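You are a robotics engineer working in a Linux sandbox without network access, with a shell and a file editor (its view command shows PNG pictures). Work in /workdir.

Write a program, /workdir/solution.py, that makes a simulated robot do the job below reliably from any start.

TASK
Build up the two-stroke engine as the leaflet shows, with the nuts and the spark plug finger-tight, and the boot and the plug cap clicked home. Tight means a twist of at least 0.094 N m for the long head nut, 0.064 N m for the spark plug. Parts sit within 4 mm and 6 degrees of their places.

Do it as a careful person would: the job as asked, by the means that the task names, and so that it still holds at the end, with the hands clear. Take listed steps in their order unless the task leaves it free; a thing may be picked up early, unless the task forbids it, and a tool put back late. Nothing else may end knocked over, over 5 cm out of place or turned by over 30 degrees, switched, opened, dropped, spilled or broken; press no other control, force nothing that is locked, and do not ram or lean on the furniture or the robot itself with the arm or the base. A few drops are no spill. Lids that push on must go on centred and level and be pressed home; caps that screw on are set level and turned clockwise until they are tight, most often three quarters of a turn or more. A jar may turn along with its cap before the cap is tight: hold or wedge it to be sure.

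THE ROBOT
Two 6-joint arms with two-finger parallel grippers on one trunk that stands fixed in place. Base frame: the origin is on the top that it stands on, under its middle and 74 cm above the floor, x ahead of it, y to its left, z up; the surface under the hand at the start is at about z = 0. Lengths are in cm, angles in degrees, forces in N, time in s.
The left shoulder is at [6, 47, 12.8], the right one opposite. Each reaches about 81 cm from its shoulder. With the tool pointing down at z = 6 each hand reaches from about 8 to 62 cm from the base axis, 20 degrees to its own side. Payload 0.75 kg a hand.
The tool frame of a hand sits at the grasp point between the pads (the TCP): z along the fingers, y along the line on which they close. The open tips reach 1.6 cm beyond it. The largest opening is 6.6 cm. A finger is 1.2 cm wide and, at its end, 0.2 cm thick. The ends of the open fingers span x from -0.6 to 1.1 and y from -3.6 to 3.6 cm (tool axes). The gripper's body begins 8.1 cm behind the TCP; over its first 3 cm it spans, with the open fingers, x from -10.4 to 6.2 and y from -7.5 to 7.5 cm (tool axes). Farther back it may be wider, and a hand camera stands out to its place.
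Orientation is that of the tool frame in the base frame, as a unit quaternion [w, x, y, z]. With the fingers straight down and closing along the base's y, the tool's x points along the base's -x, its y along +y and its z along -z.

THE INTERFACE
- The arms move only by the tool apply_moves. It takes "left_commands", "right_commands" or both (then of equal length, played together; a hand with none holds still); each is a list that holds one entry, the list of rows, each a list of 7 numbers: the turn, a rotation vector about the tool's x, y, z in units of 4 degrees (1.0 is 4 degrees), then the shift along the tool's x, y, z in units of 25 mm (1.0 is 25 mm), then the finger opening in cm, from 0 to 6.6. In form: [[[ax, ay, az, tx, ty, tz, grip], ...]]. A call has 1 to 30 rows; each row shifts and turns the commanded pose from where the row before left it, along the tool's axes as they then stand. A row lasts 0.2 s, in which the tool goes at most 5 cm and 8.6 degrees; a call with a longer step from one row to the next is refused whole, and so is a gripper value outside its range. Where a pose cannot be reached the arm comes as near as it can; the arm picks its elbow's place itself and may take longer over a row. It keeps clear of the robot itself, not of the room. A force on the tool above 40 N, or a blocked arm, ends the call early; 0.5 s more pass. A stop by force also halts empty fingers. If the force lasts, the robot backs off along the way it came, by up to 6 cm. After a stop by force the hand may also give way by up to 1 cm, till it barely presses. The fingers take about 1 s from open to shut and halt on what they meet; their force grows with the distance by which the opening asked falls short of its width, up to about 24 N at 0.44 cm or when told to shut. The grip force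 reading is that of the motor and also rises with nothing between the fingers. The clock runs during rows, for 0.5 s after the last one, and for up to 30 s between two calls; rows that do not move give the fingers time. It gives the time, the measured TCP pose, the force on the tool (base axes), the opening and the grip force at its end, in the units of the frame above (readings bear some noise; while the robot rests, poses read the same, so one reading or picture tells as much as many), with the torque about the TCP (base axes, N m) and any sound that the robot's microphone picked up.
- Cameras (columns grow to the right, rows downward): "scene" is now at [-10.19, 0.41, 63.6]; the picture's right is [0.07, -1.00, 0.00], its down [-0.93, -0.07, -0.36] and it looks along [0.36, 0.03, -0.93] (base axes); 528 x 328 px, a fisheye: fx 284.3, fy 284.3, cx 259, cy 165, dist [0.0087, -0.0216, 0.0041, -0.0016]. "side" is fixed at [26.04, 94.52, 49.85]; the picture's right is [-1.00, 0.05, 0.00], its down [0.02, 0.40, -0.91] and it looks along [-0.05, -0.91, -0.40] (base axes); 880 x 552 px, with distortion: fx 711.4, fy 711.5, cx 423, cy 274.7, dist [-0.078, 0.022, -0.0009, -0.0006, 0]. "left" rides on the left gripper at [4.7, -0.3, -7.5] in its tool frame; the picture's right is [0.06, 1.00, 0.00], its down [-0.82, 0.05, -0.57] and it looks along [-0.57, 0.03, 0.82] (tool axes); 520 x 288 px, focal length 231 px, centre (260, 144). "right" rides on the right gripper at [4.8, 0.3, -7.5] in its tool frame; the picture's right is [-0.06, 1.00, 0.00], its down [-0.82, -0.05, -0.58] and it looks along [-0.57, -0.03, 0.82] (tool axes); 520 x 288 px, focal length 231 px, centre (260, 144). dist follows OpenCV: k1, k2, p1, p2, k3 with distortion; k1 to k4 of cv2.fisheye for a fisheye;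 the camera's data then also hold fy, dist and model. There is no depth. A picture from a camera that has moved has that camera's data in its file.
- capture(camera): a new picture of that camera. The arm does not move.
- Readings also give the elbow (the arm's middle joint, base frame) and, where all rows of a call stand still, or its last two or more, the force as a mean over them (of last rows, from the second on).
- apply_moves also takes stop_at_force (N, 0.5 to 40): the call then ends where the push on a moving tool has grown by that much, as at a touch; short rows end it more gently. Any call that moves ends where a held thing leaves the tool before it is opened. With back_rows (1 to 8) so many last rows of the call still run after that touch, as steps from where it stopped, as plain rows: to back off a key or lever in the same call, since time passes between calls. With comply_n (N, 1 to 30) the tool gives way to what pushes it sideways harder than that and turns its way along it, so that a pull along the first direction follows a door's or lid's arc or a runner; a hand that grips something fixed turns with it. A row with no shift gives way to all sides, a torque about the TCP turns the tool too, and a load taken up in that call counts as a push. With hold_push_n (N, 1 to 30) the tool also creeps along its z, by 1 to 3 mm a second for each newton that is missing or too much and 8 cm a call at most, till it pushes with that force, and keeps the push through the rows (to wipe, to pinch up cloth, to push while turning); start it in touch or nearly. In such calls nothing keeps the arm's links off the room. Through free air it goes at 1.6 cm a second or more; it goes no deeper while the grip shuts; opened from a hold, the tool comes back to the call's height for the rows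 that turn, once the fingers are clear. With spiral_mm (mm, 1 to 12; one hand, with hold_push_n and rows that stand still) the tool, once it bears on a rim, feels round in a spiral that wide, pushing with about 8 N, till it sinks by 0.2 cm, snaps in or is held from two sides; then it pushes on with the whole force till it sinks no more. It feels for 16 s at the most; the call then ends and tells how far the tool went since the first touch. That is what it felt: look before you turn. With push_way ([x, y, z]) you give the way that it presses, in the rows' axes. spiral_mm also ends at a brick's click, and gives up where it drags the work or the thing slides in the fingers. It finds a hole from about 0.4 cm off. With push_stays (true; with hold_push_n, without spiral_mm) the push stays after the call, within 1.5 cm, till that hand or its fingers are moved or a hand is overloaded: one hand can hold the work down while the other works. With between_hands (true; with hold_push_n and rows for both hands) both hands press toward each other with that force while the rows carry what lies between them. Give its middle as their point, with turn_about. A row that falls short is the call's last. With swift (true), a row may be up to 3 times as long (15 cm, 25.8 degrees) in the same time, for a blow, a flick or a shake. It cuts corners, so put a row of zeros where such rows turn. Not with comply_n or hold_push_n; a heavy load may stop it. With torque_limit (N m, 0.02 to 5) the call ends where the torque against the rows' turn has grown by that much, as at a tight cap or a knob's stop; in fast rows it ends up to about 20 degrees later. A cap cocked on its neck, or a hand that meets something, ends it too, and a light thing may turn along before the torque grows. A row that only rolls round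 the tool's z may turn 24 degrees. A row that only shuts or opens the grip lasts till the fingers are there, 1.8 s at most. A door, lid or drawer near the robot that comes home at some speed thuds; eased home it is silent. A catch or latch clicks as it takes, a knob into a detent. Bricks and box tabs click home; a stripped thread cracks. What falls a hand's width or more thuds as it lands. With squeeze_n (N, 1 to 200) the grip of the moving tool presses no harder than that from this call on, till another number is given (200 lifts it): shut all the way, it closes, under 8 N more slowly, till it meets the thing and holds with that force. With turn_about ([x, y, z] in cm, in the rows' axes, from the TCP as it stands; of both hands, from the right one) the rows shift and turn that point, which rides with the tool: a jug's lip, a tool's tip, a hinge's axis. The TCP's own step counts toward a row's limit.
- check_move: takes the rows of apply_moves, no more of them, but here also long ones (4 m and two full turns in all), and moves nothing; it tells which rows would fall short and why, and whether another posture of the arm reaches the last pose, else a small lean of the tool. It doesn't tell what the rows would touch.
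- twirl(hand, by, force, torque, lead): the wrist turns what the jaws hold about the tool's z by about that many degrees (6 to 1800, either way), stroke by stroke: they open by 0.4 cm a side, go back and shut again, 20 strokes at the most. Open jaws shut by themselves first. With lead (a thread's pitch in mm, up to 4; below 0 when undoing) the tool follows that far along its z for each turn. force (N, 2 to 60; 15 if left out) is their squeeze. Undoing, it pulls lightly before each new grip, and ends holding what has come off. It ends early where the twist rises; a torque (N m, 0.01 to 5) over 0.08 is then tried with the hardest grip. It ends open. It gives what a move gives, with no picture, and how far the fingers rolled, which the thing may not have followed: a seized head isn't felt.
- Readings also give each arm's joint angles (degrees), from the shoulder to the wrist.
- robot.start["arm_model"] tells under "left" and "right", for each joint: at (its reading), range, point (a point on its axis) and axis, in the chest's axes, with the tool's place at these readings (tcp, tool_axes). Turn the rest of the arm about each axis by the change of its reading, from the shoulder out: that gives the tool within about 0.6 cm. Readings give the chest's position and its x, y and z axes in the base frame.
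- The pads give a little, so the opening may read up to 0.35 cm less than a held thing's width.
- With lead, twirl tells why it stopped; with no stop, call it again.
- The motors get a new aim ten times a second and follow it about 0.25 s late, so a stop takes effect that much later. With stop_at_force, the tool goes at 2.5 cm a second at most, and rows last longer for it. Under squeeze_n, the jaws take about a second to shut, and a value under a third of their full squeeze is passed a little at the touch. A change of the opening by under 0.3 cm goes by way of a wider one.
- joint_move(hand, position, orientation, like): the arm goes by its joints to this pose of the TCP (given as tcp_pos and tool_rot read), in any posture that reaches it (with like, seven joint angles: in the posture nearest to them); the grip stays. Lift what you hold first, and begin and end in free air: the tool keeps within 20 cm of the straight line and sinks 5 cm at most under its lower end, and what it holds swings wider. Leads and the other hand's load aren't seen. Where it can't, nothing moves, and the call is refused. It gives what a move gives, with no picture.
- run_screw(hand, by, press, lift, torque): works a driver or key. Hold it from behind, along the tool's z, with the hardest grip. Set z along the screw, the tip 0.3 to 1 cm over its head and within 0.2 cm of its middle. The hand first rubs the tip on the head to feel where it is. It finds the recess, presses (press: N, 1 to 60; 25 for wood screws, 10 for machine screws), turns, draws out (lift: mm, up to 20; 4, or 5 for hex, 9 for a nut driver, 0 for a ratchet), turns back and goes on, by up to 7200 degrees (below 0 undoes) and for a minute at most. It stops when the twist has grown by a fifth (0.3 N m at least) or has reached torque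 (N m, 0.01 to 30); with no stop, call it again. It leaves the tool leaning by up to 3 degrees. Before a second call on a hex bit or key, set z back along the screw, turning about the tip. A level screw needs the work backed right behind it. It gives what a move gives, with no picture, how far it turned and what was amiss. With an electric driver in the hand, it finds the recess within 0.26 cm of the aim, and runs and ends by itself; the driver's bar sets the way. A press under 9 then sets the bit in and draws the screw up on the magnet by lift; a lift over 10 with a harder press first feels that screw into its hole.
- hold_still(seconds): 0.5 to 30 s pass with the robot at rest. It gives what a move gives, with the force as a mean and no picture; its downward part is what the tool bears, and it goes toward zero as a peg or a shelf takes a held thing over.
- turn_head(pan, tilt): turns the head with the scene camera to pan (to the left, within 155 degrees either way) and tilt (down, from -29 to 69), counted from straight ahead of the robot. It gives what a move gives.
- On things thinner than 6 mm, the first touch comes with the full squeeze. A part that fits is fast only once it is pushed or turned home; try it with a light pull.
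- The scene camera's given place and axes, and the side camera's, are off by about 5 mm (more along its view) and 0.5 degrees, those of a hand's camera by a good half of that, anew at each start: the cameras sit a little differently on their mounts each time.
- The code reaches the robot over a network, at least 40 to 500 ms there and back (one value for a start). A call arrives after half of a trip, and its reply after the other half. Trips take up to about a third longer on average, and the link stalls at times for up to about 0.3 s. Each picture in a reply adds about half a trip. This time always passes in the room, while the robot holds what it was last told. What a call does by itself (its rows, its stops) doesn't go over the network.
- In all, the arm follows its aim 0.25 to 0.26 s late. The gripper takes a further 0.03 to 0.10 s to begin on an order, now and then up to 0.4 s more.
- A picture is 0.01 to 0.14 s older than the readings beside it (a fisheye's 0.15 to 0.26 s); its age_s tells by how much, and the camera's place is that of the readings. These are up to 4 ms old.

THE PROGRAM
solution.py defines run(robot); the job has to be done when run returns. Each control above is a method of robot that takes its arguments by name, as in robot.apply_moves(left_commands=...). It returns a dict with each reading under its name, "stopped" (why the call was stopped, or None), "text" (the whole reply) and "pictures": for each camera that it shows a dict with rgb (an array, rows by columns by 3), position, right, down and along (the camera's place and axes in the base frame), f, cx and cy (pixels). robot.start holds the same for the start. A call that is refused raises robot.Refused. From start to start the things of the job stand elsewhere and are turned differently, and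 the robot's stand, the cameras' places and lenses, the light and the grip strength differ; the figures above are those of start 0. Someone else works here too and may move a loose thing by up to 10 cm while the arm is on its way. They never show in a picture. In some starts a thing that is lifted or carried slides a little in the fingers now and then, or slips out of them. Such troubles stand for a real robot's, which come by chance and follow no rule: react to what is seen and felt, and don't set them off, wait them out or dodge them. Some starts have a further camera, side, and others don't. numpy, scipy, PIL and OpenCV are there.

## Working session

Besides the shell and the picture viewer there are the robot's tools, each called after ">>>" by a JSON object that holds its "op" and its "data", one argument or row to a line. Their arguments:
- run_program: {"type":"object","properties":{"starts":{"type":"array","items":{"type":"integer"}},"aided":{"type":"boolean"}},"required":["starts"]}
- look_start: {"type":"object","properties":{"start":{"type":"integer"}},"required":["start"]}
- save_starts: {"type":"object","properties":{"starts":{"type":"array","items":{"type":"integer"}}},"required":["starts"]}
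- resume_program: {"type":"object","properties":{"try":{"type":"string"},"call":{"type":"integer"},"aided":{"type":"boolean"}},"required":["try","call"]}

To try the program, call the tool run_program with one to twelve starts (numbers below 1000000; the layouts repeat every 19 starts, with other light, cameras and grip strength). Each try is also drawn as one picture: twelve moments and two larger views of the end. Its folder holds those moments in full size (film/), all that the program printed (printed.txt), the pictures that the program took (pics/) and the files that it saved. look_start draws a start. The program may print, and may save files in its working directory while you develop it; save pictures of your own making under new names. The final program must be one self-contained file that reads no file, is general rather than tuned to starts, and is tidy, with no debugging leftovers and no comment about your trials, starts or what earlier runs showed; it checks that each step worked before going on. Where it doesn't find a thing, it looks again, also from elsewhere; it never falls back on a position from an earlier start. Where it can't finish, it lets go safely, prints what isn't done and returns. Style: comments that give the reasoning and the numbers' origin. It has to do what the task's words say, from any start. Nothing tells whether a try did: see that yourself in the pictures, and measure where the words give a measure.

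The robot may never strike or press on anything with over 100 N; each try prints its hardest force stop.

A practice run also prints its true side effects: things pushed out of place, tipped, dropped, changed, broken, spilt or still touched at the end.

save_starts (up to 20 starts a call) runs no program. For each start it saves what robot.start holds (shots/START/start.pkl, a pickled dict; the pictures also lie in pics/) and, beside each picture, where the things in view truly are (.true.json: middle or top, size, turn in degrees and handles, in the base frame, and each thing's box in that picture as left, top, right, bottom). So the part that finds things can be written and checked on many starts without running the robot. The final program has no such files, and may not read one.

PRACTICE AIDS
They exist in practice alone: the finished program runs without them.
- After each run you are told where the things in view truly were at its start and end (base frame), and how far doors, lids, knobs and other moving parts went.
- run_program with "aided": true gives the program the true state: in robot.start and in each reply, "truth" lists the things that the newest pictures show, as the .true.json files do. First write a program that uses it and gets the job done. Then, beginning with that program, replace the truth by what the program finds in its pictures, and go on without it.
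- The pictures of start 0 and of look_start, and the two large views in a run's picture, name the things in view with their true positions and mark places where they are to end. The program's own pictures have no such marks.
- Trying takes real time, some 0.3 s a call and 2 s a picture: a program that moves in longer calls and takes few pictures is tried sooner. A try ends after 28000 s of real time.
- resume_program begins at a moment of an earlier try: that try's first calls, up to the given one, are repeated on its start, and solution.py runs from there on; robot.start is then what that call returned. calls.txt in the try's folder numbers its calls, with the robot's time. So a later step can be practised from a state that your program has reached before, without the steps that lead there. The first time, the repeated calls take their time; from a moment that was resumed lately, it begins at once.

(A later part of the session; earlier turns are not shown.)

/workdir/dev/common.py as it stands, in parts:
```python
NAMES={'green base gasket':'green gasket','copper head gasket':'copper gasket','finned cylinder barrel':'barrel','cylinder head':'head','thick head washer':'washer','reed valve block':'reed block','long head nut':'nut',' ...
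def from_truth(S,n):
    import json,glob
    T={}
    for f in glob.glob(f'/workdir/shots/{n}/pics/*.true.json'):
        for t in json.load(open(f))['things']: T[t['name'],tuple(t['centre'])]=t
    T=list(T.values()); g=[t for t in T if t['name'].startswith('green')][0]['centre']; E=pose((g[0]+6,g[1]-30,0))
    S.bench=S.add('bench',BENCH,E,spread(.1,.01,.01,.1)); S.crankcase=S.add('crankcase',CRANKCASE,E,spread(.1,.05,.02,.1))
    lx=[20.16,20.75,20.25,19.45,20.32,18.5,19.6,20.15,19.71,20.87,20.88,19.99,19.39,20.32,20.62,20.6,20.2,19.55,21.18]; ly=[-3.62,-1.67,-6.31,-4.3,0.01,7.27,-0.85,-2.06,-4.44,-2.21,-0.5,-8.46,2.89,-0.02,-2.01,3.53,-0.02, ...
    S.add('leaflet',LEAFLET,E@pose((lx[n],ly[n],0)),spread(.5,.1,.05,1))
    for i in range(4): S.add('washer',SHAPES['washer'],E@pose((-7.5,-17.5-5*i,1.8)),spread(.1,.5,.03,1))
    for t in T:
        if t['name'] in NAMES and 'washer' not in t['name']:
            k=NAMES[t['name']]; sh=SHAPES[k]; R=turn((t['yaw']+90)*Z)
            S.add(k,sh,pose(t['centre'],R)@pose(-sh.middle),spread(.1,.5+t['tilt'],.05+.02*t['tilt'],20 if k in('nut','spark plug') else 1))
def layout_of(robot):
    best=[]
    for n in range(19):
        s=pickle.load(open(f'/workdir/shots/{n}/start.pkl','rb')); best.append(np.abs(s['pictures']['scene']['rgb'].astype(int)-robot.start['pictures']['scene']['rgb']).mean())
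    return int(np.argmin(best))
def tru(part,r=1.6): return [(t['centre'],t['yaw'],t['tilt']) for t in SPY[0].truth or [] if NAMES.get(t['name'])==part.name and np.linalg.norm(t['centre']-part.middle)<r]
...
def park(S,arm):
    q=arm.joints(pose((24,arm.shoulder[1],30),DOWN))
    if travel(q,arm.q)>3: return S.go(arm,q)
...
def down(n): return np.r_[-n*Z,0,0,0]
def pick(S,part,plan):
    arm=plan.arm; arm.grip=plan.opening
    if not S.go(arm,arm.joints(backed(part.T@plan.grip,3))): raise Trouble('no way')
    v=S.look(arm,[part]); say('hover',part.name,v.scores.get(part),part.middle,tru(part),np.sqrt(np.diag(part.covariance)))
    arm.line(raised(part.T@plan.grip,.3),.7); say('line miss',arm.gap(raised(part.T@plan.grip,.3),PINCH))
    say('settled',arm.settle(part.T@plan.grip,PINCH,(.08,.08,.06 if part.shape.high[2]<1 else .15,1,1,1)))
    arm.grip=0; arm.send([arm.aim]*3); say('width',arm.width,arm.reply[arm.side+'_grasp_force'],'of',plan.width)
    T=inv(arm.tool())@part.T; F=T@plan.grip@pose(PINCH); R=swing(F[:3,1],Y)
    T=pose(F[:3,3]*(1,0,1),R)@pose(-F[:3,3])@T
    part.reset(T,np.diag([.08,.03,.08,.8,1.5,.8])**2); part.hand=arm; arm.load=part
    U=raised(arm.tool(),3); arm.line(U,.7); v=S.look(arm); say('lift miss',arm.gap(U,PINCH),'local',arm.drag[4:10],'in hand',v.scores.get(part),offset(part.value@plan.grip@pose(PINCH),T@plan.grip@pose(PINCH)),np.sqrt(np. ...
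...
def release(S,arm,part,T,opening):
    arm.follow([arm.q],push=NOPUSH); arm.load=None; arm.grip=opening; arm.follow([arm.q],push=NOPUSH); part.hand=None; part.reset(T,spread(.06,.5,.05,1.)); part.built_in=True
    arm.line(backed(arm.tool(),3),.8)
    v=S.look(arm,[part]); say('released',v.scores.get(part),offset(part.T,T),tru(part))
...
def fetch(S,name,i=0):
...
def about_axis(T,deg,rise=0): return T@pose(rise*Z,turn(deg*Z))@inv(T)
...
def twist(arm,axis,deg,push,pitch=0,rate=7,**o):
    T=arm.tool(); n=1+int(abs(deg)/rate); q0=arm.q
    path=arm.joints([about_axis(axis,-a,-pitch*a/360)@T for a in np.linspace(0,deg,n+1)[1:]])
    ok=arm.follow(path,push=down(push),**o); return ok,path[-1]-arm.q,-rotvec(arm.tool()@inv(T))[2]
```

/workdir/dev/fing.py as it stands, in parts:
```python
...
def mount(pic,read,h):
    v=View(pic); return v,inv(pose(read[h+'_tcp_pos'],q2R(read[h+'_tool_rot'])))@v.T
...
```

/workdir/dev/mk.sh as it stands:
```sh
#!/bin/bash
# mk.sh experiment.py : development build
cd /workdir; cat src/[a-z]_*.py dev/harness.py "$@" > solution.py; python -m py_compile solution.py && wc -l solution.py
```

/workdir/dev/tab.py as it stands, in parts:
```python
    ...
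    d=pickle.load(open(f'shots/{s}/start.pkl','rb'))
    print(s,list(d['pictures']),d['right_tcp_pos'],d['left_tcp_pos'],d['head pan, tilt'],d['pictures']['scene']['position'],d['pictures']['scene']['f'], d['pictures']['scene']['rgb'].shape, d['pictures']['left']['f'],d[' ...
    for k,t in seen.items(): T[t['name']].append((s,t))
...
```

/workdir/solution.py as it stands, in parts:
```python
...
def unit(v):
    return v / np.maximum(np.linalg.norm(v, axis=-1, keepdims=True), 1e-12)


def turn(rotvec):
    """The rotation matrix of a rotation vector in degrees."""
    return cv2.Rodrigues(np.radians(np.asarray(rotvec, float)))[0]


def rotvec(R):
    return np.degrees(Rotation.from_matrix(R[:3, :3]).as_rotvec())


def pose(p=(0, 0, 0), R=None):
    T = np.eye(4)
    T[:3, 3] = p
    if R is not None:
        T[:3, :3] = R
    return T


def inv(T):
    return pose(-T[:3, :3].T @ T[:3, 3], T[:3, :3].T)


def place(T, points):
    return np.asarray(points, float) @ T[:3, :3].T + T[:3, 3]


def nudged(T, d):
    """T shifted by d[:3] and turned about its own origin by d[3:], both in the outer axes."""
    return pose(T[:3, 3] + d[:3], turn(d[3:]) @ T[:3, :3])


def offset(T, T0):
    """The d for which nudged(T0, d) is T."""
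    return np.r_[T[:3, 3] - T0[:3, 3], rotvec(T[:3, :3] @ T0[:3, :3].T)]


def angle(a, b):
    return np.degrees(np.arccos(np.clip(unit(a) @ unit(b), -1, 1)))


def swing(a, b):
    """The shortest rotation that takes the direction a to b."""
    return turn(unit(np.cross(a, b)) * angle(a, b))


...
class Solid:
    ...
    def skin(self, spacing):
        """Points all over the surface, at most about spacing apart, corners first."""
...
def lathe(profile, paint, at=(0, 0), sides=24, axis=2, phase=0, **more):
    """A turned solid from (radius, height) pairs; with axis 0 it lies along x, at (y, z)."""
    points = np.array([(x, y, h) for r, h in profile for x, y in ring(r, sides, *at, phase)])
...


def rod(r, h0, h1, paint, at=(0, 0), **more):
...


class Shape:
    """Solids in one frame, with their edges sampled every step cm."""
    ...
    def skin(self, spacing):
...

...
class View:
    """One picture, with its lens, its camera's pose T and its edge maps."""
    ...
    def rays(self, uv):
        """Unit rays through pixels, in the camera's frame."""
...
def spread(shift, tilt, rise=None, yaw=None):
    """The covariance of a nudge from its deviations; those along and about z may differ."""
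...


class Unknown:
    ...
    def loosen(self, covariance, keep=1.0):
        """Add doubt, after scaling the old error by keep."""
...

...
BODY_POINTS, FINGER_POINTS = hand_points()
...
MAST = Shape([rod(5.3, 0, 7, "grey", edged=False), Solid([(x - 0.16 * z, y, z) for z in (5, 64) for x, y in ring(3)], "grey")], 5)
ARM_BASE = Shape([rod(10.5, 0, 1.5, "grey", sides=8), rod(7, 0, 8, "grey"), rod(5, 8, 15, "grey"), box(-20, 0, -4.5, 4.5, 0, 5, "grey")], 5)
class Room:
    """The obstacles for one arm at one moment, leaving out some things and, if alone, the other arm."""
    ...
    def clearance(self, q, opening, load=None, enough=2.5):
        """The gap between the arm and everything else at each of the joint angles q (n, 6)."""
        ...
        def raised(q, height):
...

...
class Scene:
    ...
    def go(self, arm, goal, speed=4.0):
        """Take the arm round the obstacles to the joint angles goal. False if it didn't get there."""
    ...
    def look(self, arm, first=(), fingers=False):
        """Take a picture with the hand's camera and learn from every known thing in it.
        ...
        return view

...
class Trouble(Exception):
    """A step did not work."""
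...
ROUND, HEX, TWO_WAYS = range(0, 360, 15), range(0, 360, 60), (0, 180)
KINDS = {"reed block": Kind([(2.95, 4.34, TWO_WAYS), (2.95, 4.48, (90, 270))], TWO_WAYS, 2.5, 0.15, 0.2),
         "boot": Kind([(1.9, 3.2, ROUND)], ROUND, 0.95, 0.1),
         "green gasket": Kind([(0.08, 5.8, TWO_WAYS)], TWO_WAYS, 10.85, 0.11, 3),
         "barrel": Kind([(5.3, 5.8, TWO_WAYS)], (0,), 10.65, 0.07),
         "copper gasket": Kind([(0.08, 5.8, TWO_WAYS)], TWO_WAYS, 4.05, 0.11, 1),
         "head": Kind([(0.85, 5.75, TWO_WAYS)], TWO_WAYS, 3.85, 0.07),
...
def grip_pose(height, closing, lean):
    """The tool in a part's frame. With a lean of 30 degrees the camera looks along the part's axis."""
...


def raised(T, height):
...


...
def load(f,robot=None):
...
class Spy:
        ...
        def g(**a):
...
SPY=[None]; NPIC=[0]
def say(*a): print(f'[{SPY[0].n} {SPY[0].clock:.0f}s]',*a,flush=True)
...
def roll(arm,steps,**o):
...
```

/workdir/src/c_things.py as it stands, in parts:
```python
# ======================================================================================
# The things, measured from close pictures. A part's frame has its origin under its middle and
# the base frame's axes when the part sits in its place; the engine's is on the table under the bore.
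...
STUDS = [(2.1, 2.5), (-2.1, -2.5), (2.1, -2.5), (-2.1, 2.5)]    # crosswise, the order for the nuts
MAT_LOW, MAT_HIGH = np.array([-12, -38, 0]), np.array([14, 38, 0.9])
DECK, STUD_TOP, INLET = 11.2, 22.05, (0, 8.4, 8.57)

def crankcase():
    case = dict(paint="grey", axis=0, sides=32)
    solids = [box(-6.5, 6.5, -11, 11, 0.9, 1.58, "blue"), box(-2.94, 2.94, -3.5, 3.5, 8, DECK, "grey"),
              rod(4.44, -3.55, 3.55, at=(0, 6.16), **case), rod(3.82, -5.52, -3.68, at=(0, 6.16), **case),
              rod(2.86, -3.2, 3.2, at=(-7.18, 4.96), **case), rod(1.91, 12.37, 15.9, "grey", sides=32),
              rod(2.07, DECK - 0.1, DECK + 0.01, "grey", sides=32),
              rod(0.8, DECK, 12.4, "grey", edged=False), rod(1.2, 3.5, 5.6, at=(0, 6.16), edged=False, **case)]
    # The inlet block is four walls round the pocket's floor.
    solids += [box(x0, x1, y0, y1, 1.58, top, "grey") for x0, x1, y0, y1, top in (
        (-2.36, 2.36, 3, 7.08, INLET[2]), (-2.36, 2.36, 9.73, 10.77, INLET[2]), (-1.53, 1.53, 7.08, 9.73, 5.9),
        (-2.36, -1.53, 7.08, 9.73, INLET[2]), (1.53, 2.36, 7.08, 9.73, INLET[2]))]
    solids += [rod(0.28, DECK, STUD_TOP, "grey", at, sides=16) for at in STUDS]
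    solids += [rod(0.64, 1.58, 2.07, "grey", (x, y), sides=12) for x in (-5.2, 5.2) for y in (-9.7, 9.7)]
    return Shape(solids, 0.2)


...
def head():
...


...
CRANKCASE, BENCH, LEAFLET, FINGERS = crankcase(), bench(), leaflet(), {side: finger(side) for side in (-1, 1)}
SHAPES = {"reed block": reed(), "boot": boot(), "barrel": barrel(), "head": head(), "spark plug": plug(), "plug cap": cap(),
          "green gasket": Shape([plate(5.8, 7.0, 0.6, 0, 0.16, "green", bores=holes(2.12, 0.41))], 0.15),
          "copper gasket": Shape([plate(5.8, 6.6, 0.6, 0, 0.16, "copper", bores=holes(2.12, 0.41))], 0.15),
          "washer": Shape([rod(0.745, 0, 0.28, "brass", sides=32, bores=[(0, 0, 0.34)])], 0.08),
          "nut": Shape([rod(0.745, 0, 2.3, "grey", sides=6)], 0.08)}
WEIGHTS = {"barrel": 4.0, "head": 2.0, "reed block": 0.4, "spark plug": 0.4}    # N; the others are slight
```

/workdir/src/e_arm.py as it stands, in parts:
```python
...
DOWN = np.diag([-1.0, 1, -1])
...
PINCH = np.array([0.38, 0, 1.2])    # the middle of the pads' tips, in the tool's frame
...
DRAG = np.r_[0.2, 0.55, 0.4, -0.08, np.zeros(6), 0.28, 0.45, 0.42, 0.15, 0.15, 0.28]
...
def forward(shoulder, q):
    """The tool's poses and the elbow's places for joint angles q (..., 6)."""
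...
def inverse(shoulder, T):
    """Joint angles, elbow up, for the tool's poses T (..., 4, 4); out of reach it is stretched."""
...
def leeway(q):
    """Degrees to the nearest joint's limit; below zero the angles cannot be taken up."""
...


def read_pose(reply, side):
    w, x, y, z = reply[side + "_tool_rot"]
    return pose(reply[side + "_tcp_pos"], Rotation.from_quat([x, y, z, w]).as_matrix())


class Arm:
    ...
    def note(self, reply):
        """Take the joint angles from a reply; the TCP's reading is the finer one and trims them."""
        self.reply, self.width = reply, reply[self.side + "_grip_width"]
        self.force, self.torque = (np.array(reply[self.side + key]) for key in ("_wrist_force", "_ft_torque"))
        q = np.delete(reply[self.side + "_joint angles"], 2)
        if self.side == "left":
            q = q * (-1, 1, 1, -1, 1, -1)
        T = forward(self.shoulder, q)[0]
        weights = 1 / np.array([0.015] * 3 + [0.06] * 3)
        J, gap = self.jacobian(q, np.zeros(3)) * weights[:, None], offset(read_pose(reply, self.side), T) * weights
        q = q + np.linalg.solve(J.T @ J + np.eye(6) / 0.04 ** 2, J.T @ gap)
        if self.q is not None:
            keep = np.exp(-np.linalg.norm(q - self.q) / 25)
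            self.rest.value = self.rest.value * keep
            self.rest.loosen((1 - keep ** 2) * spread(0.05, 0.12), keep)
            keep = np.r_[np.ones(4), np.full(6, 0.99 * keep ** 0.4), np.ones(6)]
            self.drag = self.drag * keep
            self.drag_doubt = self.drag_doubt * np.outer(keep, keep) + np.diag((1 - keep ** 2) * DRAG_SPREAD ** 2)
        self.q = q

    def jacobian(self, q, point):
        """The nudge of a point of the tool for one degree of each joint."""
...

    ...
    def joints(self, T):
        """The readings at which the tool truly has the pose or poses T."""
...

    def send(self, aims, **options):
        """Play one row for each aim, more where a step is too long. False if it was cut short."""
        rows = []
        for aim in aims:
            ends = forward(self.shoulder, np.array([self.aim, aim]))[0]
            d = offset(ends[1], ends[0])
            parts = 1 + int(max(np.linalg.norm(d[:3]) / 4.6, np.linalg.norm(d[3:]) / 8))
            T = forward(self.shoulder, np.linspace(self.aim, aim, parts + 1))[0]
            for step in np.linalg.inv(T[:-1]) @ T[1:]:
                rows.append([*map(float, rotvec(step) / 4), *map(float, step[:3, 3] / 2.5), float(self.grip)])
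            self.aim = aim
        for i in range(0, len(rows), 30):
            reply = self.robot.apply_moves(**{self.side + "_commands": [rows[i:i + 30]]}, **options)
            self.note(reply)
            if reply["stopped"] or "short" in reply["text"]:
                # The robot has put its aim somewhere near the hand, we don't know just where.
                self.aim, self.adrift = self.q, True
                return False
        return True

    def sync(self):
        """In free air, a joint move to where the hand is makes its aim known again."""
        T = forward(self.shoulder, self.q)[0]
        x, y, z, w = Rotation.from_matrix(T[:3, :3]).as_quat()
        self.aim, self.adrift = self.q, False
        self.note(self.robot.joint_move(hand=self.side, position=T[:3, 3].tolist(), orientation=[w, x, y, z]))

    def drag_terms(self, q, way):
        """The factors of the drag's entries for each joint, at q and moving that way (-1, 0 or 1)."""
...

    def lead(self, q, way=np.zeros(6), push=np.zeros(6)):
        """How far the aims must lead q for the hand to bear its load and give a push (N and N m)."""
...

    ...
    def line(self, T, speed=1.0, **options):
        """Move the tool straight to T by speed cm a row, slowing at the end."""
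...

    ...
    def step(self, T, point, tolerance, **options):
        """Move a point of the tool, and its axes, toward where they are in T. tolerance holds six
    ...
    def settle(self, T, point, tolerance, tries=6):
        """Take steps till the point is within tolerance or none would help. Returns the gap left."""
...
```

View /workdir/dev/v.png

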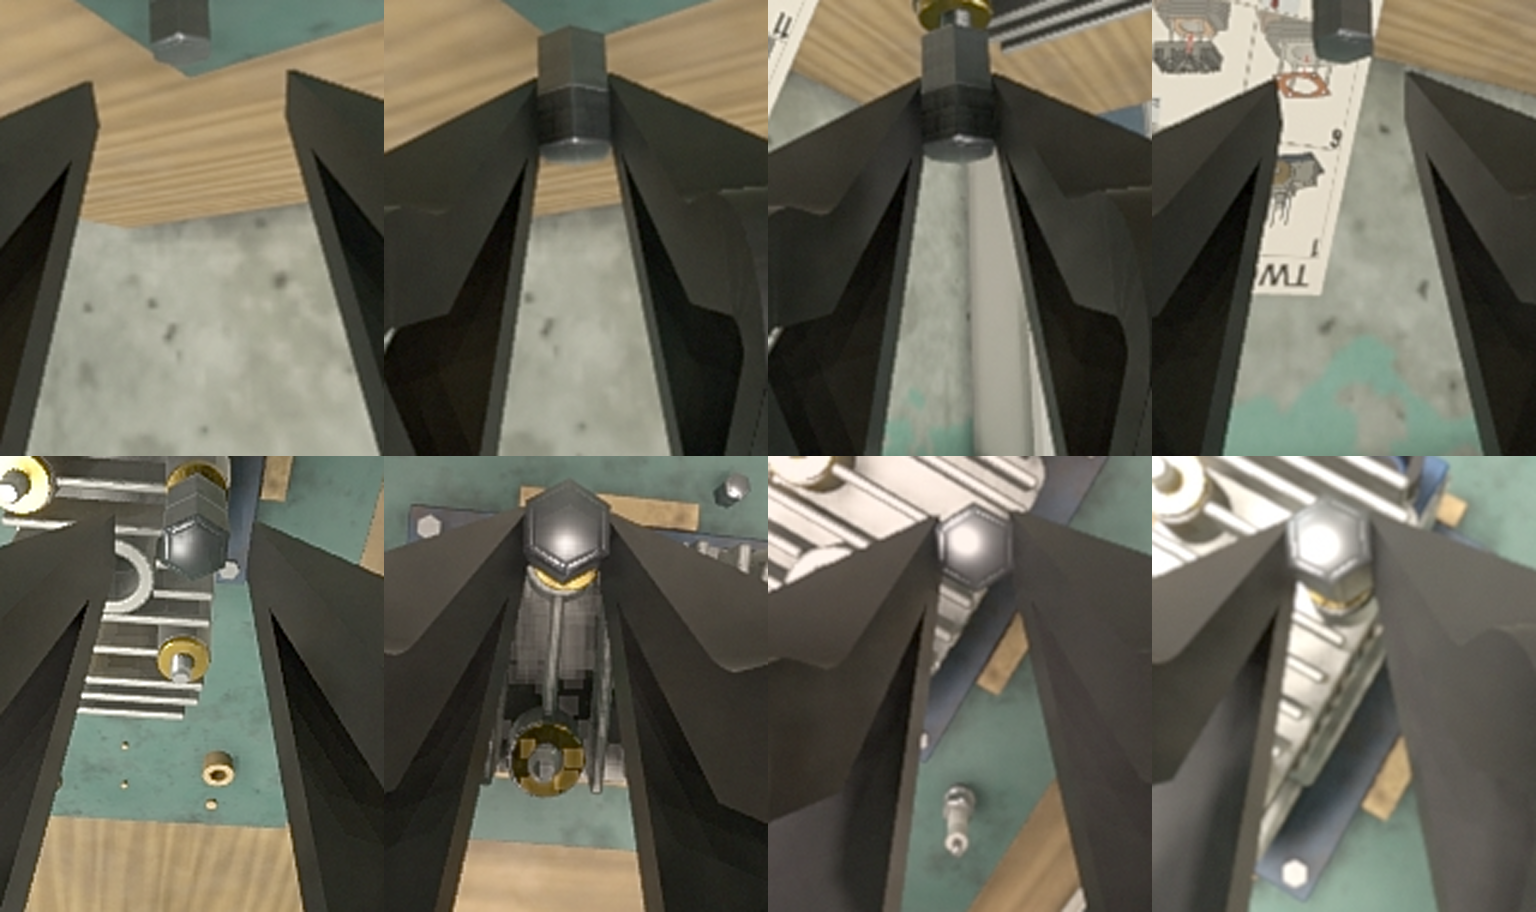

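```bash
cd /workdir; python - <<'EOF'
s=open('src/c_things.py').read()
s=s.replace('''"nut": Shape([rod(0.745, 0, 2.3, "grey", sides=6)], 0.08)''','''"nut": Shape([lathe([(0.745, 0), (0.745, 2.2), (0.66, 2.28)], "grey", sides=6)], 0.08)''')
open('src/c_things.py','w').write(s)
EOF
cat > dev/mock.py <<'EOF'
# offline stand-in for the robot: sticky joints, rule-based contacts, ray-cast pictures
TRUE={'green base gasket':'green gasket','copper head gasket':'copper gasket','finned cylinder barrel':'barrel','cylinder head':'head','thick head washer':'washer','reed valve block':'reed block','long head nut':'nut','spark plug':'spark plug','red plug cap':'plug cap','rubber inlet boot':'boot'}
LEAF=list(zip([20.16,20.75,20.25,19.45,20.32,18.5,19.6,20.15,19.71,20.87,20.88,19.99,19.39,20.32,20.62,20.6,20.2,19.55,21.18],[-3.62,-1.67,-6.31,-4.3,0.01,7.27,-0.85,-2.06,-4.44,-2.21,-0.5,-8.46,2.89,-0.02,-2.01,3.53,-0.02,-1.57,-2.39]))
COL={'grey':(135,135,132),'blue':(60,75,110),'mat':(62,100,88),'wood':(175,135,80),'green':(50,110,70),'copper':(170,95,55),'brass':(175,140,50),'red':(170,35,30),'black':(35,35,35),'white':(215,212,205),'steel':(150,150,150)}
class MockRefused(Exception): pass
class Obj:
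    def __init__(s,name,shape,T): s.name,s.shape,s.T,s.hand,s.seat,s.turned,s.click=name,shape,T,None,None,0,False
def true_poses(n):
    import json,glob
    T={}
    for f in glob.glob(f'/workdir/shots/{n}/pics/*.true.json'):
        for t in json.load(open(f))['things']: T[t['name'],tuple(t['centre'])]=t
    T=list(T.values()); g=[t for t in T if t['name'].startswith('green')][0]['centre']; E=pose((g[0]+6,g[1]-30,0)); out=[]
    for i in range(4): out.append(('washer',E@pose((-7.5,-17.5-5*i,1.8))))
    for t in T:
        if t['name'] in TRUE and 'washer' not in t['name']:
            k=TRUE[t['name']]; sh=SHAPES[k]; best=None; c=np.array(t['centre'])
            for az in ([0] if t['tilt']<2 else range(0,360,90 if t['tilt']>40 else 10)):
                R=turn((t['yaw']+90)*Z)@turn(t['tilt']*(turn(az*Z)@X))
                P=pose(c,R)@pose(-sh.middle); p=place(P,sh.skin(.4)); b=place(inv(E),p); on=((b[:,:2]>MAT_LOW[:2])&(b[:,:2]<MAT_HIGH[:2])).all(1)
                low=(p[:,2]-.9*on).min() if 'gasket' not in k else 0
                if best is None or abs(low)<abs(best[0]): best=(low,P)
            out.append((k,pose(-best[0]*Z)@best[1]))
    while sum(k=='nut' for k,_ in out)<4: out.append(('nut',E@pose((8.5,-3,.9))))
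    return E,out
class Mock:
    Refused=MockRefused
    def __init__(s,n,seed=0,render=True):
        s.n=n; s.rng=rng=np.random.default_rng(seed*100+n); s.render=render; s.clock=0; s.calls=0; s.pics=0; s.events=[]; s.hooks=[]
        st=pickle.load(open(f'/workdir/shots/{n}/start.pkl','rb')); s.st=st; s.E,parts=true_poses(n)
        s.fixed=[Obj('bench',BENCH,s.E),Obj('crankcase',CRANKCASE,s.E),Obj('leaflet',LEAFLET,s.E@pose((*LEAF[n],0))),Obj('mast',MAST,np.eye(4))]+[Obj('base',ARM_BASE,pose((6,y,0))) for y in(47,-47)]
        s.parts=[Obj(k,SHAPES[k],T) for k,T in parts]; s.A={}; s.head=st['head pan, tilt']; s.camerr=np.r_[rng.normal(size=3)*.4,rng.normal(size=3)*.4]
        for side in('left','right'):
            q=np.delete(st[side+'_joint angles'],2)*((-1,1,1,-1,1,-1) if side=='left' else 1); sh=np.array([6,47 if side=='left' else -47,12.8])
            nominal=inv(read_pose(st,side))@View(st['pictures'][side]).T
            s.A[side]=dict(q=q,sh=sh,aim=pose(forward(sh,q)[0][:3,3]+.8*Z,DOWN),err=rng.normal(size=6)*1.3,nominal=nominal,mount=nudged(nominal,np.r_[rng.normal(size=3)*.2,rng.normal(size=3)*.25]),w=6.6,held=None,fr=DRAG[10:]*rng.uniform(.8,1.2,6),g=DRAG[:4]*rng.uniform(.8,1.2,4),tq=np.zeros(3),F=np.zeros(3),gf=0)
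        s.start=s.reply(); s.start['pictures']={k:s.picture(k) for k in('scene','left','right')}
    def tool(s,side,q=None): a=s.A[side]; return forward(a['sh'],(a['q'] if q is None else q)+a['err'])[0]
    def reply(s,stopped=None,text=''):
        r=dict(stopped=stopped,text=text,clock=round(s.clock,1),pictures={}); r['head pan, tilt']=s.head; s.calls+=1
        for side,a in s.A.items():
            T=forward(a['sh'],a['q'])[0]; x,y,z,w=Rotation.from_matrix(T[:3,:3]).as_quat()
            r.update({side+'_tcp_pos':T[:3,3].round(2).tolist(),side+'_tool_rot':np.round([w,x,y,z],3).tolist(),side+'_wrist_force':(a['F']+s.rng.normal(size=3)*3).tolist(),side+'_ft_torque':(a['tq']+s.rng.normal(size=3)*.02).tolist(),side+'_grip_width':round(a['w'],2),side+'_grasp_force':a['gf'],side+'_joint angles':np.insert(a['q']*((-1,1,1,-1,1,-1) if side=='left' else 1),2,0).round(1).tolist()})
        for h in s.hooks: h(s)
        return r
    def note(s,t):
        if not s.events or s.events[-1][1]!=t: s.events.append((s.calls,t)); print(f'      MOCK[{s.calls}]',t,flush=True)
    def seats(s,o):
        done={p.name:p for p in s.parts if p.seat is not None}; E=s.E; k=o.name
        if k=='reed block': return [(E@pose(np.array(INLET)-2.47*Z),2.5,.17)]
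        if k=='boot': return [(done['reed block'].T@pose(3.85*Z),.95,.17)] if 'reed block' in done else []
        if k=='washer': return [(E@pose((*p,20.95)),1.1,.11) for p in STUDS]
        if k=='nut': return [(E@pose((*p,21.25)),.8,.13) for p in STUDS]
        if k=='spark plug': return [(done['head'].T@pose(1.7*Z),1.1,.14)] if 'head' in done else []
        if k=='plug cap': return [(done['spark plug'].T@pose(2.7*Z),3.9,.15)] if 'spark plug' in done else []
        z={'green gasket':11.2,'barrel':11.37,'copper gasket':17.97,'head':18.14}[k]; return [(E@pose(z*Z),STUD_TOP-z,.15)]
    def floor(s,o,T):
        p=place(T,o.shape.skin(.5)); b=place(inv(s.E),p); on=((b[:,:2]>MAT_LOW[:2])&(b[:,:2]<MAT_HIGH[:2])).all(1); return (p[:,2]-.9*on).min()
    def contact(s,o,T,push):
        """the pose that the held part is stopped at"""
        for seat,entry,play in s.seats(o):
            d=T[:3,3]-seat[:3,3]; lat=np.linalg.norm(d[:2])
            if o.seat is not None and np.linalg.norm(o.seat[:3,3]-seat[:3,3])<.5 or lat<1 and -1<d[2]<entry and T[2,2]>.9:
                if d[2]>=entry and not o.turned>90 and not o.click: o.seat=None; return T
                if o.seat is None and lat>play: return pose((entry-d[2])*Z)@T
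                o.seat=seat; low=0
                if o.name in THREAD: low=max(0,THREAD[o.name][0]-o.turned/360*THREAD[o.name][1])
                if o.name in('boot','plug cap') and not o.click:
                    low=.25
                    if d[2]<-.05: o.click=True; low=0; s.sound='snap'
                z=low if o.click or o.turned>90 else max(d[2],low)
                return pose(seat[:3,3]+z*Z+np.r_[d[:2]*min(1,.05/max(lat,1e-6)),0],T[:3,:3])
        return pose(max(0,-s.floor(o,T))*Z)@T
    def pinched(s,side):
        F=inv(s.tool(side)); best=None
        for o in s.parts:
            if np.linalg.norm(place(F@o.T,o.shape.middle)-PINCH)<o.shape.radius+1:
                p=place(F@o.T,o.shape.skin(.12)); p=p[(p[:,2]<1.6)&(p[:,2]>-.5)&(p[:,0]>-.11-.36*(1.6-p[:,2]))&(p[:,0]<.87+.197*(1.6-p[:,2]))&(abs(p[:,1])<s.A[side]['w']/2+.15)]
                if len(p)>3:
                    e=.1*(1.6-p[:,2]); hi,lo=(p[:,1]-e).max(),(p[:,1]+e).min()
                    if hi-lo>.15 and(best is None or hi-lo>best[1]): best=(o,hi-lo,(hi+lo)/2)
        return best
    def drop(s,o):
        if o.seat is not None:
            if o.name not in THREAD and(o.click or o.name not in('boot','plug cap')): o.T=pose(o.seat[:3,3],swing(o.T[:3,2],Z)@o.T[:3,:3])
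            else: o.T=pose(np.r_[o.seat[:2,3],o.T[2,3]],swing(o.T[:3,2],Z)@o.T[:3,:3])
            return
        h=s.floor(o,o.T); N=ConvexHull(o.shape.points).equations[:,:3]@o.T[:3,:3].T; n=N[np.argmin(N[:,2])]; c=place(o.T,o.shape.middle)
        o.T=pose(c,swing(n,-Z))@pose(-c)@o.T; o.T=pose(-s.floor(o,o.T)*Z)@o.T
        s.note(f'{o.name} let go {h:.2f} over the floor, rocks {angle(n,-Z):.0f} deg')
    def jaws(s,side,g):
        a=s.A[side]; o=a['held']
        if o is not None and g>a['w']: a['held']=o.hand=None; a['gf']=0; s.drop(o) if not any(b['held'] is o for b in s.A.values()) else None
        elif o is not None: return
        p=s.pinched(side) if g<a['w'] else None
        if p and p[1]>g:
            o=p[0]; F=s.tool(side)
            if o.seat is None: o.T=pose(-F[:3,1]*p[2])@o.T
            if abs(p[2])>.35: s.note(f'{o.name} shoved {p[2]:.2f} by the jaws')
            a.update(held=o,rel=inv(F)@o.T,w=p[1]-.04,gf=26); o.hand=side
        else: a['w']=g; a['gf']=0
    def servo(s,side):
        a=s.A[side]; qa=inverse(a['sh'],a['aim']); q=a['q']
        if np.abs(forward(a['sh'],qa)[0]-a['aim']).max()>.05 or (qa<(-175,-104,2,-175,-105,-175)).any() or (qa>(175,70,178,175,126,175)).any(): return False
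        if np.abs(qa-q).max()>45: s.note('JOINT JUMP %s'%(qa-q).round())
        fake=Par(); fake.shoulder=a['sh']; fake.drag_terms=lambda q,w:Arm.drag_terms(fake,q,w); fake.jacobian=lambda q,p:Arm.jacobian(fake,q,p); fake.drag=np.r_[a['g'],np.zeros(12)]; fake.load=None
        o=a['held']; e=qa-Arm.lead(fake,q,push=np.r_[0,0,WEIGHTS.get(o.name,.1) if o and o.seat is None else 0,0,0,0])-q
        q=q+(np.abs(e)>a['fr']*1.05)*(e-np.sign(e)*a['fr']+s.rng.normal(size=6)*.05); a['F']=np.zeros(3); a['tq']=np.zeros(3)
        if o is not None:
            T=s.tool(side,q)@a['rel']; T2=s.contact(o,T,0)
            if o.name in THREAD and o.seat is not None and T2[2,3]-o.seat[2,3]<THREAD[o.name][0]+.08:
                dz=-rotvec(T2[:3,:3]@o.T[:3,:3].T)[2]; full=THREAD[o.name][0]/THREAD[o.name][1]*360; over=max(0,o.turned+dz-full); o.turned=min(o.turned+dz,full)
                if over:
                    T2=pose(T2[:3,3],turn(min(over,1.2)*Z)@T2[:3,:3]); a['tq']=-Z*-min(over,1.2)*.3; s.tight=True
                    a['rel']=a['rel']@pose(R=turn(max(0,over-1.2)*Z)); T=s.tool(side,q)@a['rel']; T2=pose(T2[:3,3],o.T[:3,:3])
            d=offset(T2,T)
            if np.abs(d).max()>1e-3:
                a['F']=d[:3]*10
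                if np.linalg.norm(d[:3])>1.6: s.note(f'{o.name} PRESSED {d[:3].round(1)}')
                q=inverse(a['sh'],T2@inv(a['rel']))-a['err']
            o.T=T2
        a['q']=q; return True
    def touch(s,side):
        a=s.A[side]; T=s.tool(side); f=FINGER_POINTS+(0,a['w']/2,0,0); L=np.vstack([BODY_POINTS,f,f*(1,-1,1,1)])[:,:3]; P=place(T,L); o=a['held']; groups=[('hand',P)]
        if o is not None and o.seat is None and not any(np.linalg.norm((o.T-x[0])[:2,3])<1 for x in s.seats(o)): groups.append((o.name,place(o.T,o.shape.skin(.6))))
        for who,P in groups:
            if P[:,2].min()<-.1: s.note(f'TOUCH {side} {who} table')
            for b in s.fixed+s.parts:
                if b is o: continue
                Q=place(inv(b.T),P); Q=Q[((Q>b.shape.low)&(Q<b.shape.high)).all(1)]
                if len(Q) and any(((Q@x.planes[:,:3].T+x.planes[:,3]).max(1)<-.12).any() for x in b.shape.solids): s.note(f'TOUCH {side} {who} {b.name}')
    def apply_moves(s,left_commands=None,right_commands=None,swift=False,torque_limit=None,stop_at_force=None,squeeze_n=None,**o):
        assert not o,o
        cm={k:v[0] for k,v in(('left',left_commands),('right',right_commands)) if v}; s.sound=None; s.tight=False; k=3 if swift else 1; stopped=None; text=''
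        for rows in cm.values():
            json.dumps(rows,allow_nan=False)
            if not 1<=len(rows)<=30: raise MockRefused('rows')
            for r in rows:
                if np.linalg.norm(r[3:6])*2.5>5*k or np.linalg.norm(r[:3])*4>(24 if not swift and not np.any(np.delete(r[:6],2)) else 8.6*k) or not 0<=r[6]<=6.6: raise MockRefused(f'row too long {r}')
        for i in range(len(rows)):
            for side,rows in cm.items():
                a=s.A[side]; r=np.array(rows[i]); old=a['aim']; a['aim']=old@pose(r[3:6]*2.5,turn(r[:3]*4)); w=a['w']; s.jaws(side,r[6])
                s.clock+=.2+(abs(a['w']-w)/6.6 if not r[:6].any() else 0)
                if not s.servo(side): a['aim']=forward(a['sh'],a['q'])[0]; text='short by'; s.note('OUT OF REACH')
                s.touch(side)
                if torque_limit and s.tight: stopped='torque'; a['aim']=forward(a['sh'],a['q'])[0]
            if text or stopped: break
        s.clock+=.8
        return s.reply(stopped,text+(f'\nheard: {s.sound}' if s.sound else ''))
    def joint_move(s,hand,position,orientation,like=None):
        w,x,y,z=orientation; s.A[hand]['aim']=pose(position,Rotation.from_quat([x,y,z,w]).as_matrix()); s.servo(hand); s.clock+=1.5; return s.reply()
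    def hold_still(s,seconds): s.clock+=seconds; return s.reply()
    def turn_head(s,pan,tilt): s.head=[pan,tilt]; s.clock+=1.5; r=s.reply(); return r
    def capture(s,camera): s.clock+=.4; s.pics+=1; s.calls+=1; return dict(pictures={camera:s.picture(camera)},text='')
    def picture(s,cam):
        p=dict(s.st['pictures'][cam])
        if cam=='scene':
            R=turn(s.head[0]*Z)@turn(s.head[1]*Y); T=pose(np.array([-12.3,0,60.3])+R@(-2.3,0,3)+(0,0,0),R@np.array([[0,0,1],[-1,0,0],[0,-1,0]])); T[:3,3]=s.st['pictures']['scene']['position']; true=nudged(T,s.camerr); items=[]
        else:
            a=s.A[cam]; T=forward(a['sh'],a['q'])[0]@a['nominal']; true=s.tool(cam)@a['mount']
        p.update(position=T[:3,3],right=T[:3,0],down=T[:3,1],along=T[:3,2])
        if not s.render: return p
        v=View(p); h,w=p['rgb'].shape[:2]; uv=np.stack(np.meshgrid(np.arange(w),np.arange(h)),-1).reshape(-1,2); rays=v.rays(uv+s.rng.uniform(-.3,.3,uv.shape))@true[:3,:3].T; eye=true[:3,3]
        depth=np.where(rays[:,2]<-.01,-eye[2]/np.minimum(rays[:,2],-.01),1e3); P=eye+rays*depth[:,None]; table=(abs(P[:,1])<58)&(P[:,0]>-20)&(P[:,0]<74)
        col=np.where(table[:,None],np.array((165,128,78))*(1+.06*np.sin(P[:,:1]*7+np.sin(P[:,1:2]*.4)*2)),(110,112,100)); shade=np.ones(len(uv))
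        items=[(o.shape,o.T,o.name) for o in s.fixed+s.parts if not(cam=='scene' and o.name=='mast')]+[(FINGERS[k],s.tool(side)@pose((0,k*a['w']/2,0)),'finger') for side,a in s.A.items() for k in(-1,1)]
        for sh,T,name in items:
            B=inv(T); e=place(B,eye); c=place(T,sh.middle)-eye; dist=np.linalg.norm(c); k=np.nonzero(rays@c>np.sqrt(max(dist**2-sh.radius**2,0))-1e3*(dist<sh.radius))[0]
            if not len(k): continue
            r=rays[k]@B[:3,:3].T; d,which=sh.entry(e,r); hit=d<depth[k]; k,d,which,r=k[hit],d[hit],which[hit],r[hit]; depth[k]=d
            for j in np.unique(which):
                so=sh.solids[j]; m=which==j; Q=e+r[m]*d[m,None]; D=Q@so.planes[:,:3].T+so.planes[:,3]; N=so.planes[D.argmax(1),:3]@T[:3,:3].T
                col[k[m]]=COL[{'finger':'black','boot':'black','leaflet':'white','mast':'black','base':'black'}.get(name,so.paint)]; shade[k[m]]=np.where(D.max(1)<-.01,.35,.72+.4*N@unit(np.array([.45,.3,.8])))
        im=cv2.GaussianBlur((col*shade[:,None]).reshape(h,w,3).astype(np.float32),(0,0),.7)+s.rng.normal(size=(h,w,3))*2
        p['rgb']=im.clip(0,255).astype(np.uint8); return p
    def verdict(s):
        bad=[o.name for o in s.parts if o.seat is None or o.name in THREAD and o.turned<THREAD[o.name][0]/THREAD[o.name][1]*360-1 or o.name in('boot','plug cap') and not o.click]
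        return f'layout {s.n}: '+('DONE' if not bad else 'NOT '+str(bad))+f' t={s.clock:.0f} calls={s.calls} pics={s.pics} events={[e for e in s.events if "let go" not in e[1]][:8]}'
THREAD={'nut':(.6,.1),'spark plug':(.8,.125)}
EOF
python - <<'EOF'
s=open('/workdir/src/e_arm.py').read()
old=s[s.index("    def send(self"):s.index("    def sync(self)")]
new='''    def send(self, aims, **options):
        """Play one row for each aim, more where a step is too long. False if it was cut short."""
        rows, longest = [], np.array([4.6, 8]) * (3 if options.get("swift") else 1)
        for aim in aims:
            for parts in itertools.count(1):
                T = forward(self.shoulder, np.linspace(self.aim, aim, parts + 1))[0]
                steps = [(step[:3, 3], rotvec(step)) for step in np.linalg.inv(T[:-1]) @ T[1:]]
                if (np.linalg.norm(steps, axis=2) < longest).all():
                    break
            rows += [[*map(float, spin / 4), *map(float, shift / 2.5), float(self.grip)] for shift, spin in steps]
            self.aim = aim
        for i in range(0, len(rows), 30):
            reply = self.robot.apply_moves(**{self.side + "_commands": [rows[i:i + 30]]}, **options)
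            self.note(reply)
            if reply["stopped"] or "short" in reply["text"]:
                # The robot has put its aim somewhere near the hand, we don't know just where.
                self.aim, self.adrift = self.q, True
                return False
        return True

'''
open('/workdir/src/e_arm.py','w').write(s.replace(old,new))
EOF
cat > dev/x3.py <<'EOF'
def stroke(arm,axis,G,a0,a1,rate,grip,push,**o):
    n=1+int(abs(a1-a0)/rate); path=arm.joints([about_axis(axis,-a)@G for a in np.linspace(a0,a1,n+1)[1:]])
    ways=np.sign(np.diff(path,axis=0,prepend=[arm.q])); arm.grip=grip
    ok=arm.send([arm.aim]+[q+arm.lead(q,w,down(push)) for q,w in zip(path,ways)],swift=True,**o)
    return ok,path[-1]-arm.q
def screw(S,arm,part,lean,height,width,rate,count,limit,hexed=True):
    O=pose(part.T[:3,3]); yaw=rotvec(part.T)[2]; az=yaw+30+np.arange(72)*5; shift=pose((PINCH[0]*(lean==0)*hexed,0,0))
    Gs=np.array([O@grip_pose(height,a,lean)@shift for a in az]); q=arm.joints(Gs); ok=(leeway(q)>1)&(np.abs(q-np.roll(q,1,0)).max(1)<25)
    ok&=Room(S,arm,[part],True).clearance(q,width+1.2,enough=.5)>.1
    def length(i):
        n=0
        while n<66 and ok[(i-n)%72]: n+=1
        return (n-1)*5//60*60
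    i=max(range(0,72,12),key=length); L=length(i); G=Gs[i]; say('screw',part.name,arm.side,lean,'range',L,q[i])
    if L<60: return
    arm.grip=width+1.2
    if not S.go(arm,arm.joints(raised(G,3.5 if part.name=='spark plug' else 2))): raise Trouble('no way')
    arm.line(raised(G,.2),.7); say(arm.settle(G,PINCH,np.array((.08,.08,.15,1,1,3)),2))
    def tell(t,r): say(t,r,'w',arm.width,arm.reply[arm.side+'_grasp_force'],'F',arm.force,'T',arm.torque,round(arm.tool()[2,3],2),tru(part))
    for k in range(count):
        r=stroke(arm,O,G,0,L,rate,width-.3,3,torque_limit=limit); tell('turn',r)
        if not r[0] or r[1][5]>10:
            return True
        if k and k%2==0: G=raised(G,-.1)
        if k<count-1: tell('back',stroke(arm,O,G,L,0,rate*1.2,width+1.2,0))
    arm.jaws(width+1.2); arm.line(raised(arm.tool(),2.5),.8); v=S.look(arm,[part]); say(v.scores.get(part),part.middle,tru(part))
def overdo(S,arm,part,O):
    def tell(t,r): say(t,r,'w',arm.width,arm.reply[arm.side+'_grasp_force'],'F',arm.force,'T',arm.torque,round(arm.tool()[2,3],2),arm.aim-arm.q,tru(part))
    G=arm.tool(); s=1 if arm.q[5]<120 else 0
    for a in (1,2,3,5,10,20,40)[:7 if s else 3]:
        arm.grip=0; arm.send([arm.aim]*(a==1)+[arm.joints(about_axis(O,-a)@G)]); tell('more',a)
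    arm.jaws(2.6); arm.line(raised(arm.tool(),4),.8); v=S.look(arm,[part]); say(v.scores.get(part),part.middle,tru(part))
def rest(S,part):
    arm=S.arms[0]; park(S,S.arms[1]); part.loosen(spread(0,0,.1,0))
    screw(S,arm,part,-15,1.1,1.29,14,2,.12)
    if screw(S,arm,part,0,1.1,1.29,21,10,.12): overdo(S,arm,part,pose(part.T[:3,3]))
    KINDS['spark plug'].grips=[(3.6,1.08,ROUND)]; KINDS['spark plug'].turns=(0,60,120,180,240,300)
    for t in S.things:
        if t.name=='nut' and not t.built_in: t.built_in=True
    part,plan,seat=fetch(S,'spark plug'); arm=plan.arm; goal=lambda h:raised(seat(),h)@inv(part.value); tol=np.array((.04,.04,.12,.8,.8,4)); entry=1.1
    S.go(arm,arm.joints(goal(entry+1.5)),3); S.look(arm); arm.line(goal(entry+.4),.5); say(arm.settle(goal(entry+.25),part.value[:3,3],tol,4))
    for f in (0,3,6):
        arm.line(goal(entry-.6),.5,push=down(f)); say('press',f,offset(part.T,seat()),arm.force,tru(part))
    v=S.look(arm); say('   look',v.scores.get(part),offset(part.T,seat()),tru(part),part.middle)
    say('twist',twist(arm,seat(),30,4,rate=5),offset(part.T,seat()),arm.force,arm.torque,arm.width)
    release(S,arm,part,part.T,2.4); park(S,arm if arm is not S.arms[0] else S.arms[1]); arm=S.arms[0]; part.loosen(spread(0,0,.1,0))
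    if screw(S,arm,part,0,4.2,1.08,21,12,.09,True): overdo(S,arm,part,pose(part.T[:3,3]))
    part.loosen(spread(0,0,.4,0)); S.look(arm,[part]); say(part.middle)
    part,plan,seat=fetch(S,'plug cap'); arm=plan.arm; goal=lambda h:raised(seat(),h)@inv(part.value); entry=3.95
    S.go(arm,arm.joints(goal(entry+1.5)),3); S.look(arm); arm.line(goal(entry+.4),.5); say(arm.settle(goal(entry+.25),part.value[:3,3],tol,4))
    for h,f in ((3.3,0),(2.5,0),(1.5,0),(.7,0),(0,0),(0,4),(-.3,6),(-.3,10),(-.3,14)):
        arm.line(goal(h),.5,push=down(f)); say('press',h,f,offset(part.T,seat()),arm.force,tru(part))
        if 'snap' in SPY[0].last['text']: break
    release(S,arm,part,part.T,3)
def run(robot):
    robot=SPY[0]=Spy(robot); S,part=load('/workdir/runs/009_start8/ck_nutset.pkl',robot); rest(S,part)
EOF
dev/mk.sh dev/common.py dev/x3.py
cat > dev/t.py <<'EOF'
import os,json; os.makedirs('/tmp/w',exist_ok=True)
exec(open('solution.py').read()); exec(open('dev/mock.py').read())
class Par: pass
m=Mock(8); os.chdir('/tmp/w'); robot=SPY[0]=Spy(m); S,part=load('/workdir/runs/009_start8/ck_nutset.pkl',robot)
for a in S.arms: m.A[a.side].update(q=a.q,err=a.errors.value,mount=a.mount.value,aim=forward(a.shoulder,a.aim)[0],w=a.width); a.base.value=np.eye(4)
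m.parts=[Obj(t.name,t.shape,t.T) for t in S.things if t.name in SHAPES]
for o,t in zip(m.parts,[t for t in S.things if t.name in SHAPES]):
    if t.built_in: o.seat=min((x[0] for x in m.seats(o)),key=lambda T:np.linalg.norm(T[:3,3]-o.T[:3,3]))
rest(S,part); print(m.verdict())
EOF
time python dev/t.py 2>&1 | cut -c1-170 | grep -v back | tail -70
```

```text
1302 solution.py
[23 85s] turn (True, array([-0.  , -0.11,  0.49, -0.05, -0.43,  0.06])) w 1.25 26 F [ 1.16 -3.74 -1.46] T [ 0.02 -0.01  0.03] 24.26 []
   [24] 
   [25] 
[25 94s] turn (True, array([-0.02, -0.04,  0.46, -0.02, -0.24,  0.06])) w 1.25 26 F [-3.77 -2.94 -1.64] T [-0.01 -0.02 -0.01] 24.31 []
   [26] 
   [27] 
[27 104s] turn (True, array([-0.02, -0.38,  0.93, -0.03, -0.62,  0.17])) w 1.25 26 F [2.08 0.54 3.  ] T [0.03 0.04 0.02] 24.15 []
   [28] 
   [29] 
[29 111s] turn (False, array([ -0.05,   0.1 ,   0.22,   0.04,  -0.01, 282.38])) w 1.25 26 F [-0.75  1.97  5.58] T [0.02 0.01 0.4 ] 24.21 []
   [30] 
[30 112s] more 1 w 1.25 26 F [-2.47 -7.67  3.88] T [-0.   -0.    0.26] 24.21 [-0.   -0.75  1.27 -0.01 -0.99  1.01] []
   [31] 
[31 113s] more 2 w 1.25 26 F [ 0.62 -0.31  2.11] T [ 0.01 -0.01  0.34] 24.21 [ 0.   -0.75  1.27 -0.01 -0.99  1.49] []
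   [32] 
[32 114s] more 3 w 1.25 26 F [ 2.12 -0.22  5.65] T [-0.01 -0.02  0.37] 24.21 [ 0.01 -0.74  1.27 -0.02 -0.97  1.49] []
   [33] 
[33 115s] more 5 w 1.25 26 F [-1.88  0.83  7.86] T [-0.    0.    0.36] 24.2 [-0.01 -0.77  1.29 -0.01 -0.98  1.6 ] []
   [34] 
[34 116s] more 10 w 1.25 26 F [-1.47 -0.76  8.96] T [ 0.02 -0.01  0.36] 24.2 [ 0.01 -0.76  1.27 -0.02 -0.96  1.5 ] []
   [35] 
[35 118s] more 20 w 1.25 26 F [-1.06  4.75  0.7 ] T [-0.03  0.02  0.37] 24.2 [-0.02 -0.75  1.26  0.01 -0.95  1.5 ] []
   [36] 
[36 119s] more 40 w 1.25 26 F [-1.42 -2.95  5.59] T [-0.   -0.    0.36] 24.21 [-0.01 -0.74  1.26  0.   -0.98  1.5 ] []
   [37] 
   [38] 
[39 123s] 0.5104849630507706 [36.52  8.97 22.9 ] []
[39 123s] spark plug left lean 25.0 3.48 0 0.2
   [40] 
   [41] 
   [42] 
   [43] 
[44 141s] hover spark plug 0.496804149060461 [ 22.9  -10.6    4.33] [] [0.02 0.02 0.03 0.12 0.12 0.55]
   [45] 
[45 144s] line miss [-0.03  0.07 -0.16  0.24  0.01 -0.04]
   [46] 
[46 146s] settled [-0.01  0.02 -0.   -0.18 -0.08 -0.03]
   [47] 
[47 147s] width 1.03 26 of 1.08
   [48] 
[49 150s] lift miss [-0.01 -0.01 -0.31  0.21  0.01 -0.11] local [-0.02  0.18  0.1   0.03 -0.07  0.  ] in hand 0.4205362217622884 [ 0.   -0.   -0.05 -0.05  0.13 -0.  ] [0.
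   [50] 
   [51] 
   [52] 
   [54] 
   [55] 
[55 170s] [-0.01  0.04  0.03 -0.1  -0.27  0.01]
   [56] 
[56 171s] press 0 [-0.   -0.05  0.84 -0.28 -0.16  0.  ] [-0.27 -0.4   1.09] []
   [57] 
[57 173s] press 3 [ 0.03  0.03  0.84  1.24  0.32 -0.1 ] [-2.85 -2.98 13.64] []
      MOCK[58] spark plug PRESSED [-0.  -0.2  1.6]
   [58] 
[58 174s] press 6 [-0.01  0.04  0.84  2.22  0.57 -0.13] [ 0.35 -0.47 14.6 ] []
[59 174s]    look 0.18877951291613426 [-0.01  0.04  0.83  2.22  0.58 -0.11] [] [34.55  6.36 24.06]
   [60] 
[60 178s] twist (True, array([ 0.32, -1.4 ,  2.53, -0.4 , -1.68,  1.02]), np.float64(29.889757380903436)) [  0.04  -0.04   0.82   3.29   0.53 -30.01] [ 2.22 -0.11  8.8 ] 
   [61] 
   [62] 
   [63] 
[64 183s] released 0.03698807696926667 [0. 0. 0. 0. 0. 0.] []
[64 183s] screw spark plug left 0 range 300 [ -53.89   35.41   29.89   -3.01  116.36 -148.69]
      MOCK[65] OUT OF REACH
   [65] short by
  File "/workdir/dev/t.py", line 9, in <module>
    rest(S,part); print(m.verdict())
    ~~~~^^^^^^^^
  File "<string>", line 1293, in rest
  File "<string>", line 1263, in screw
Trouble: no way
real	0m42.079s
user	0m52.235s
sys	0m1.123s
```

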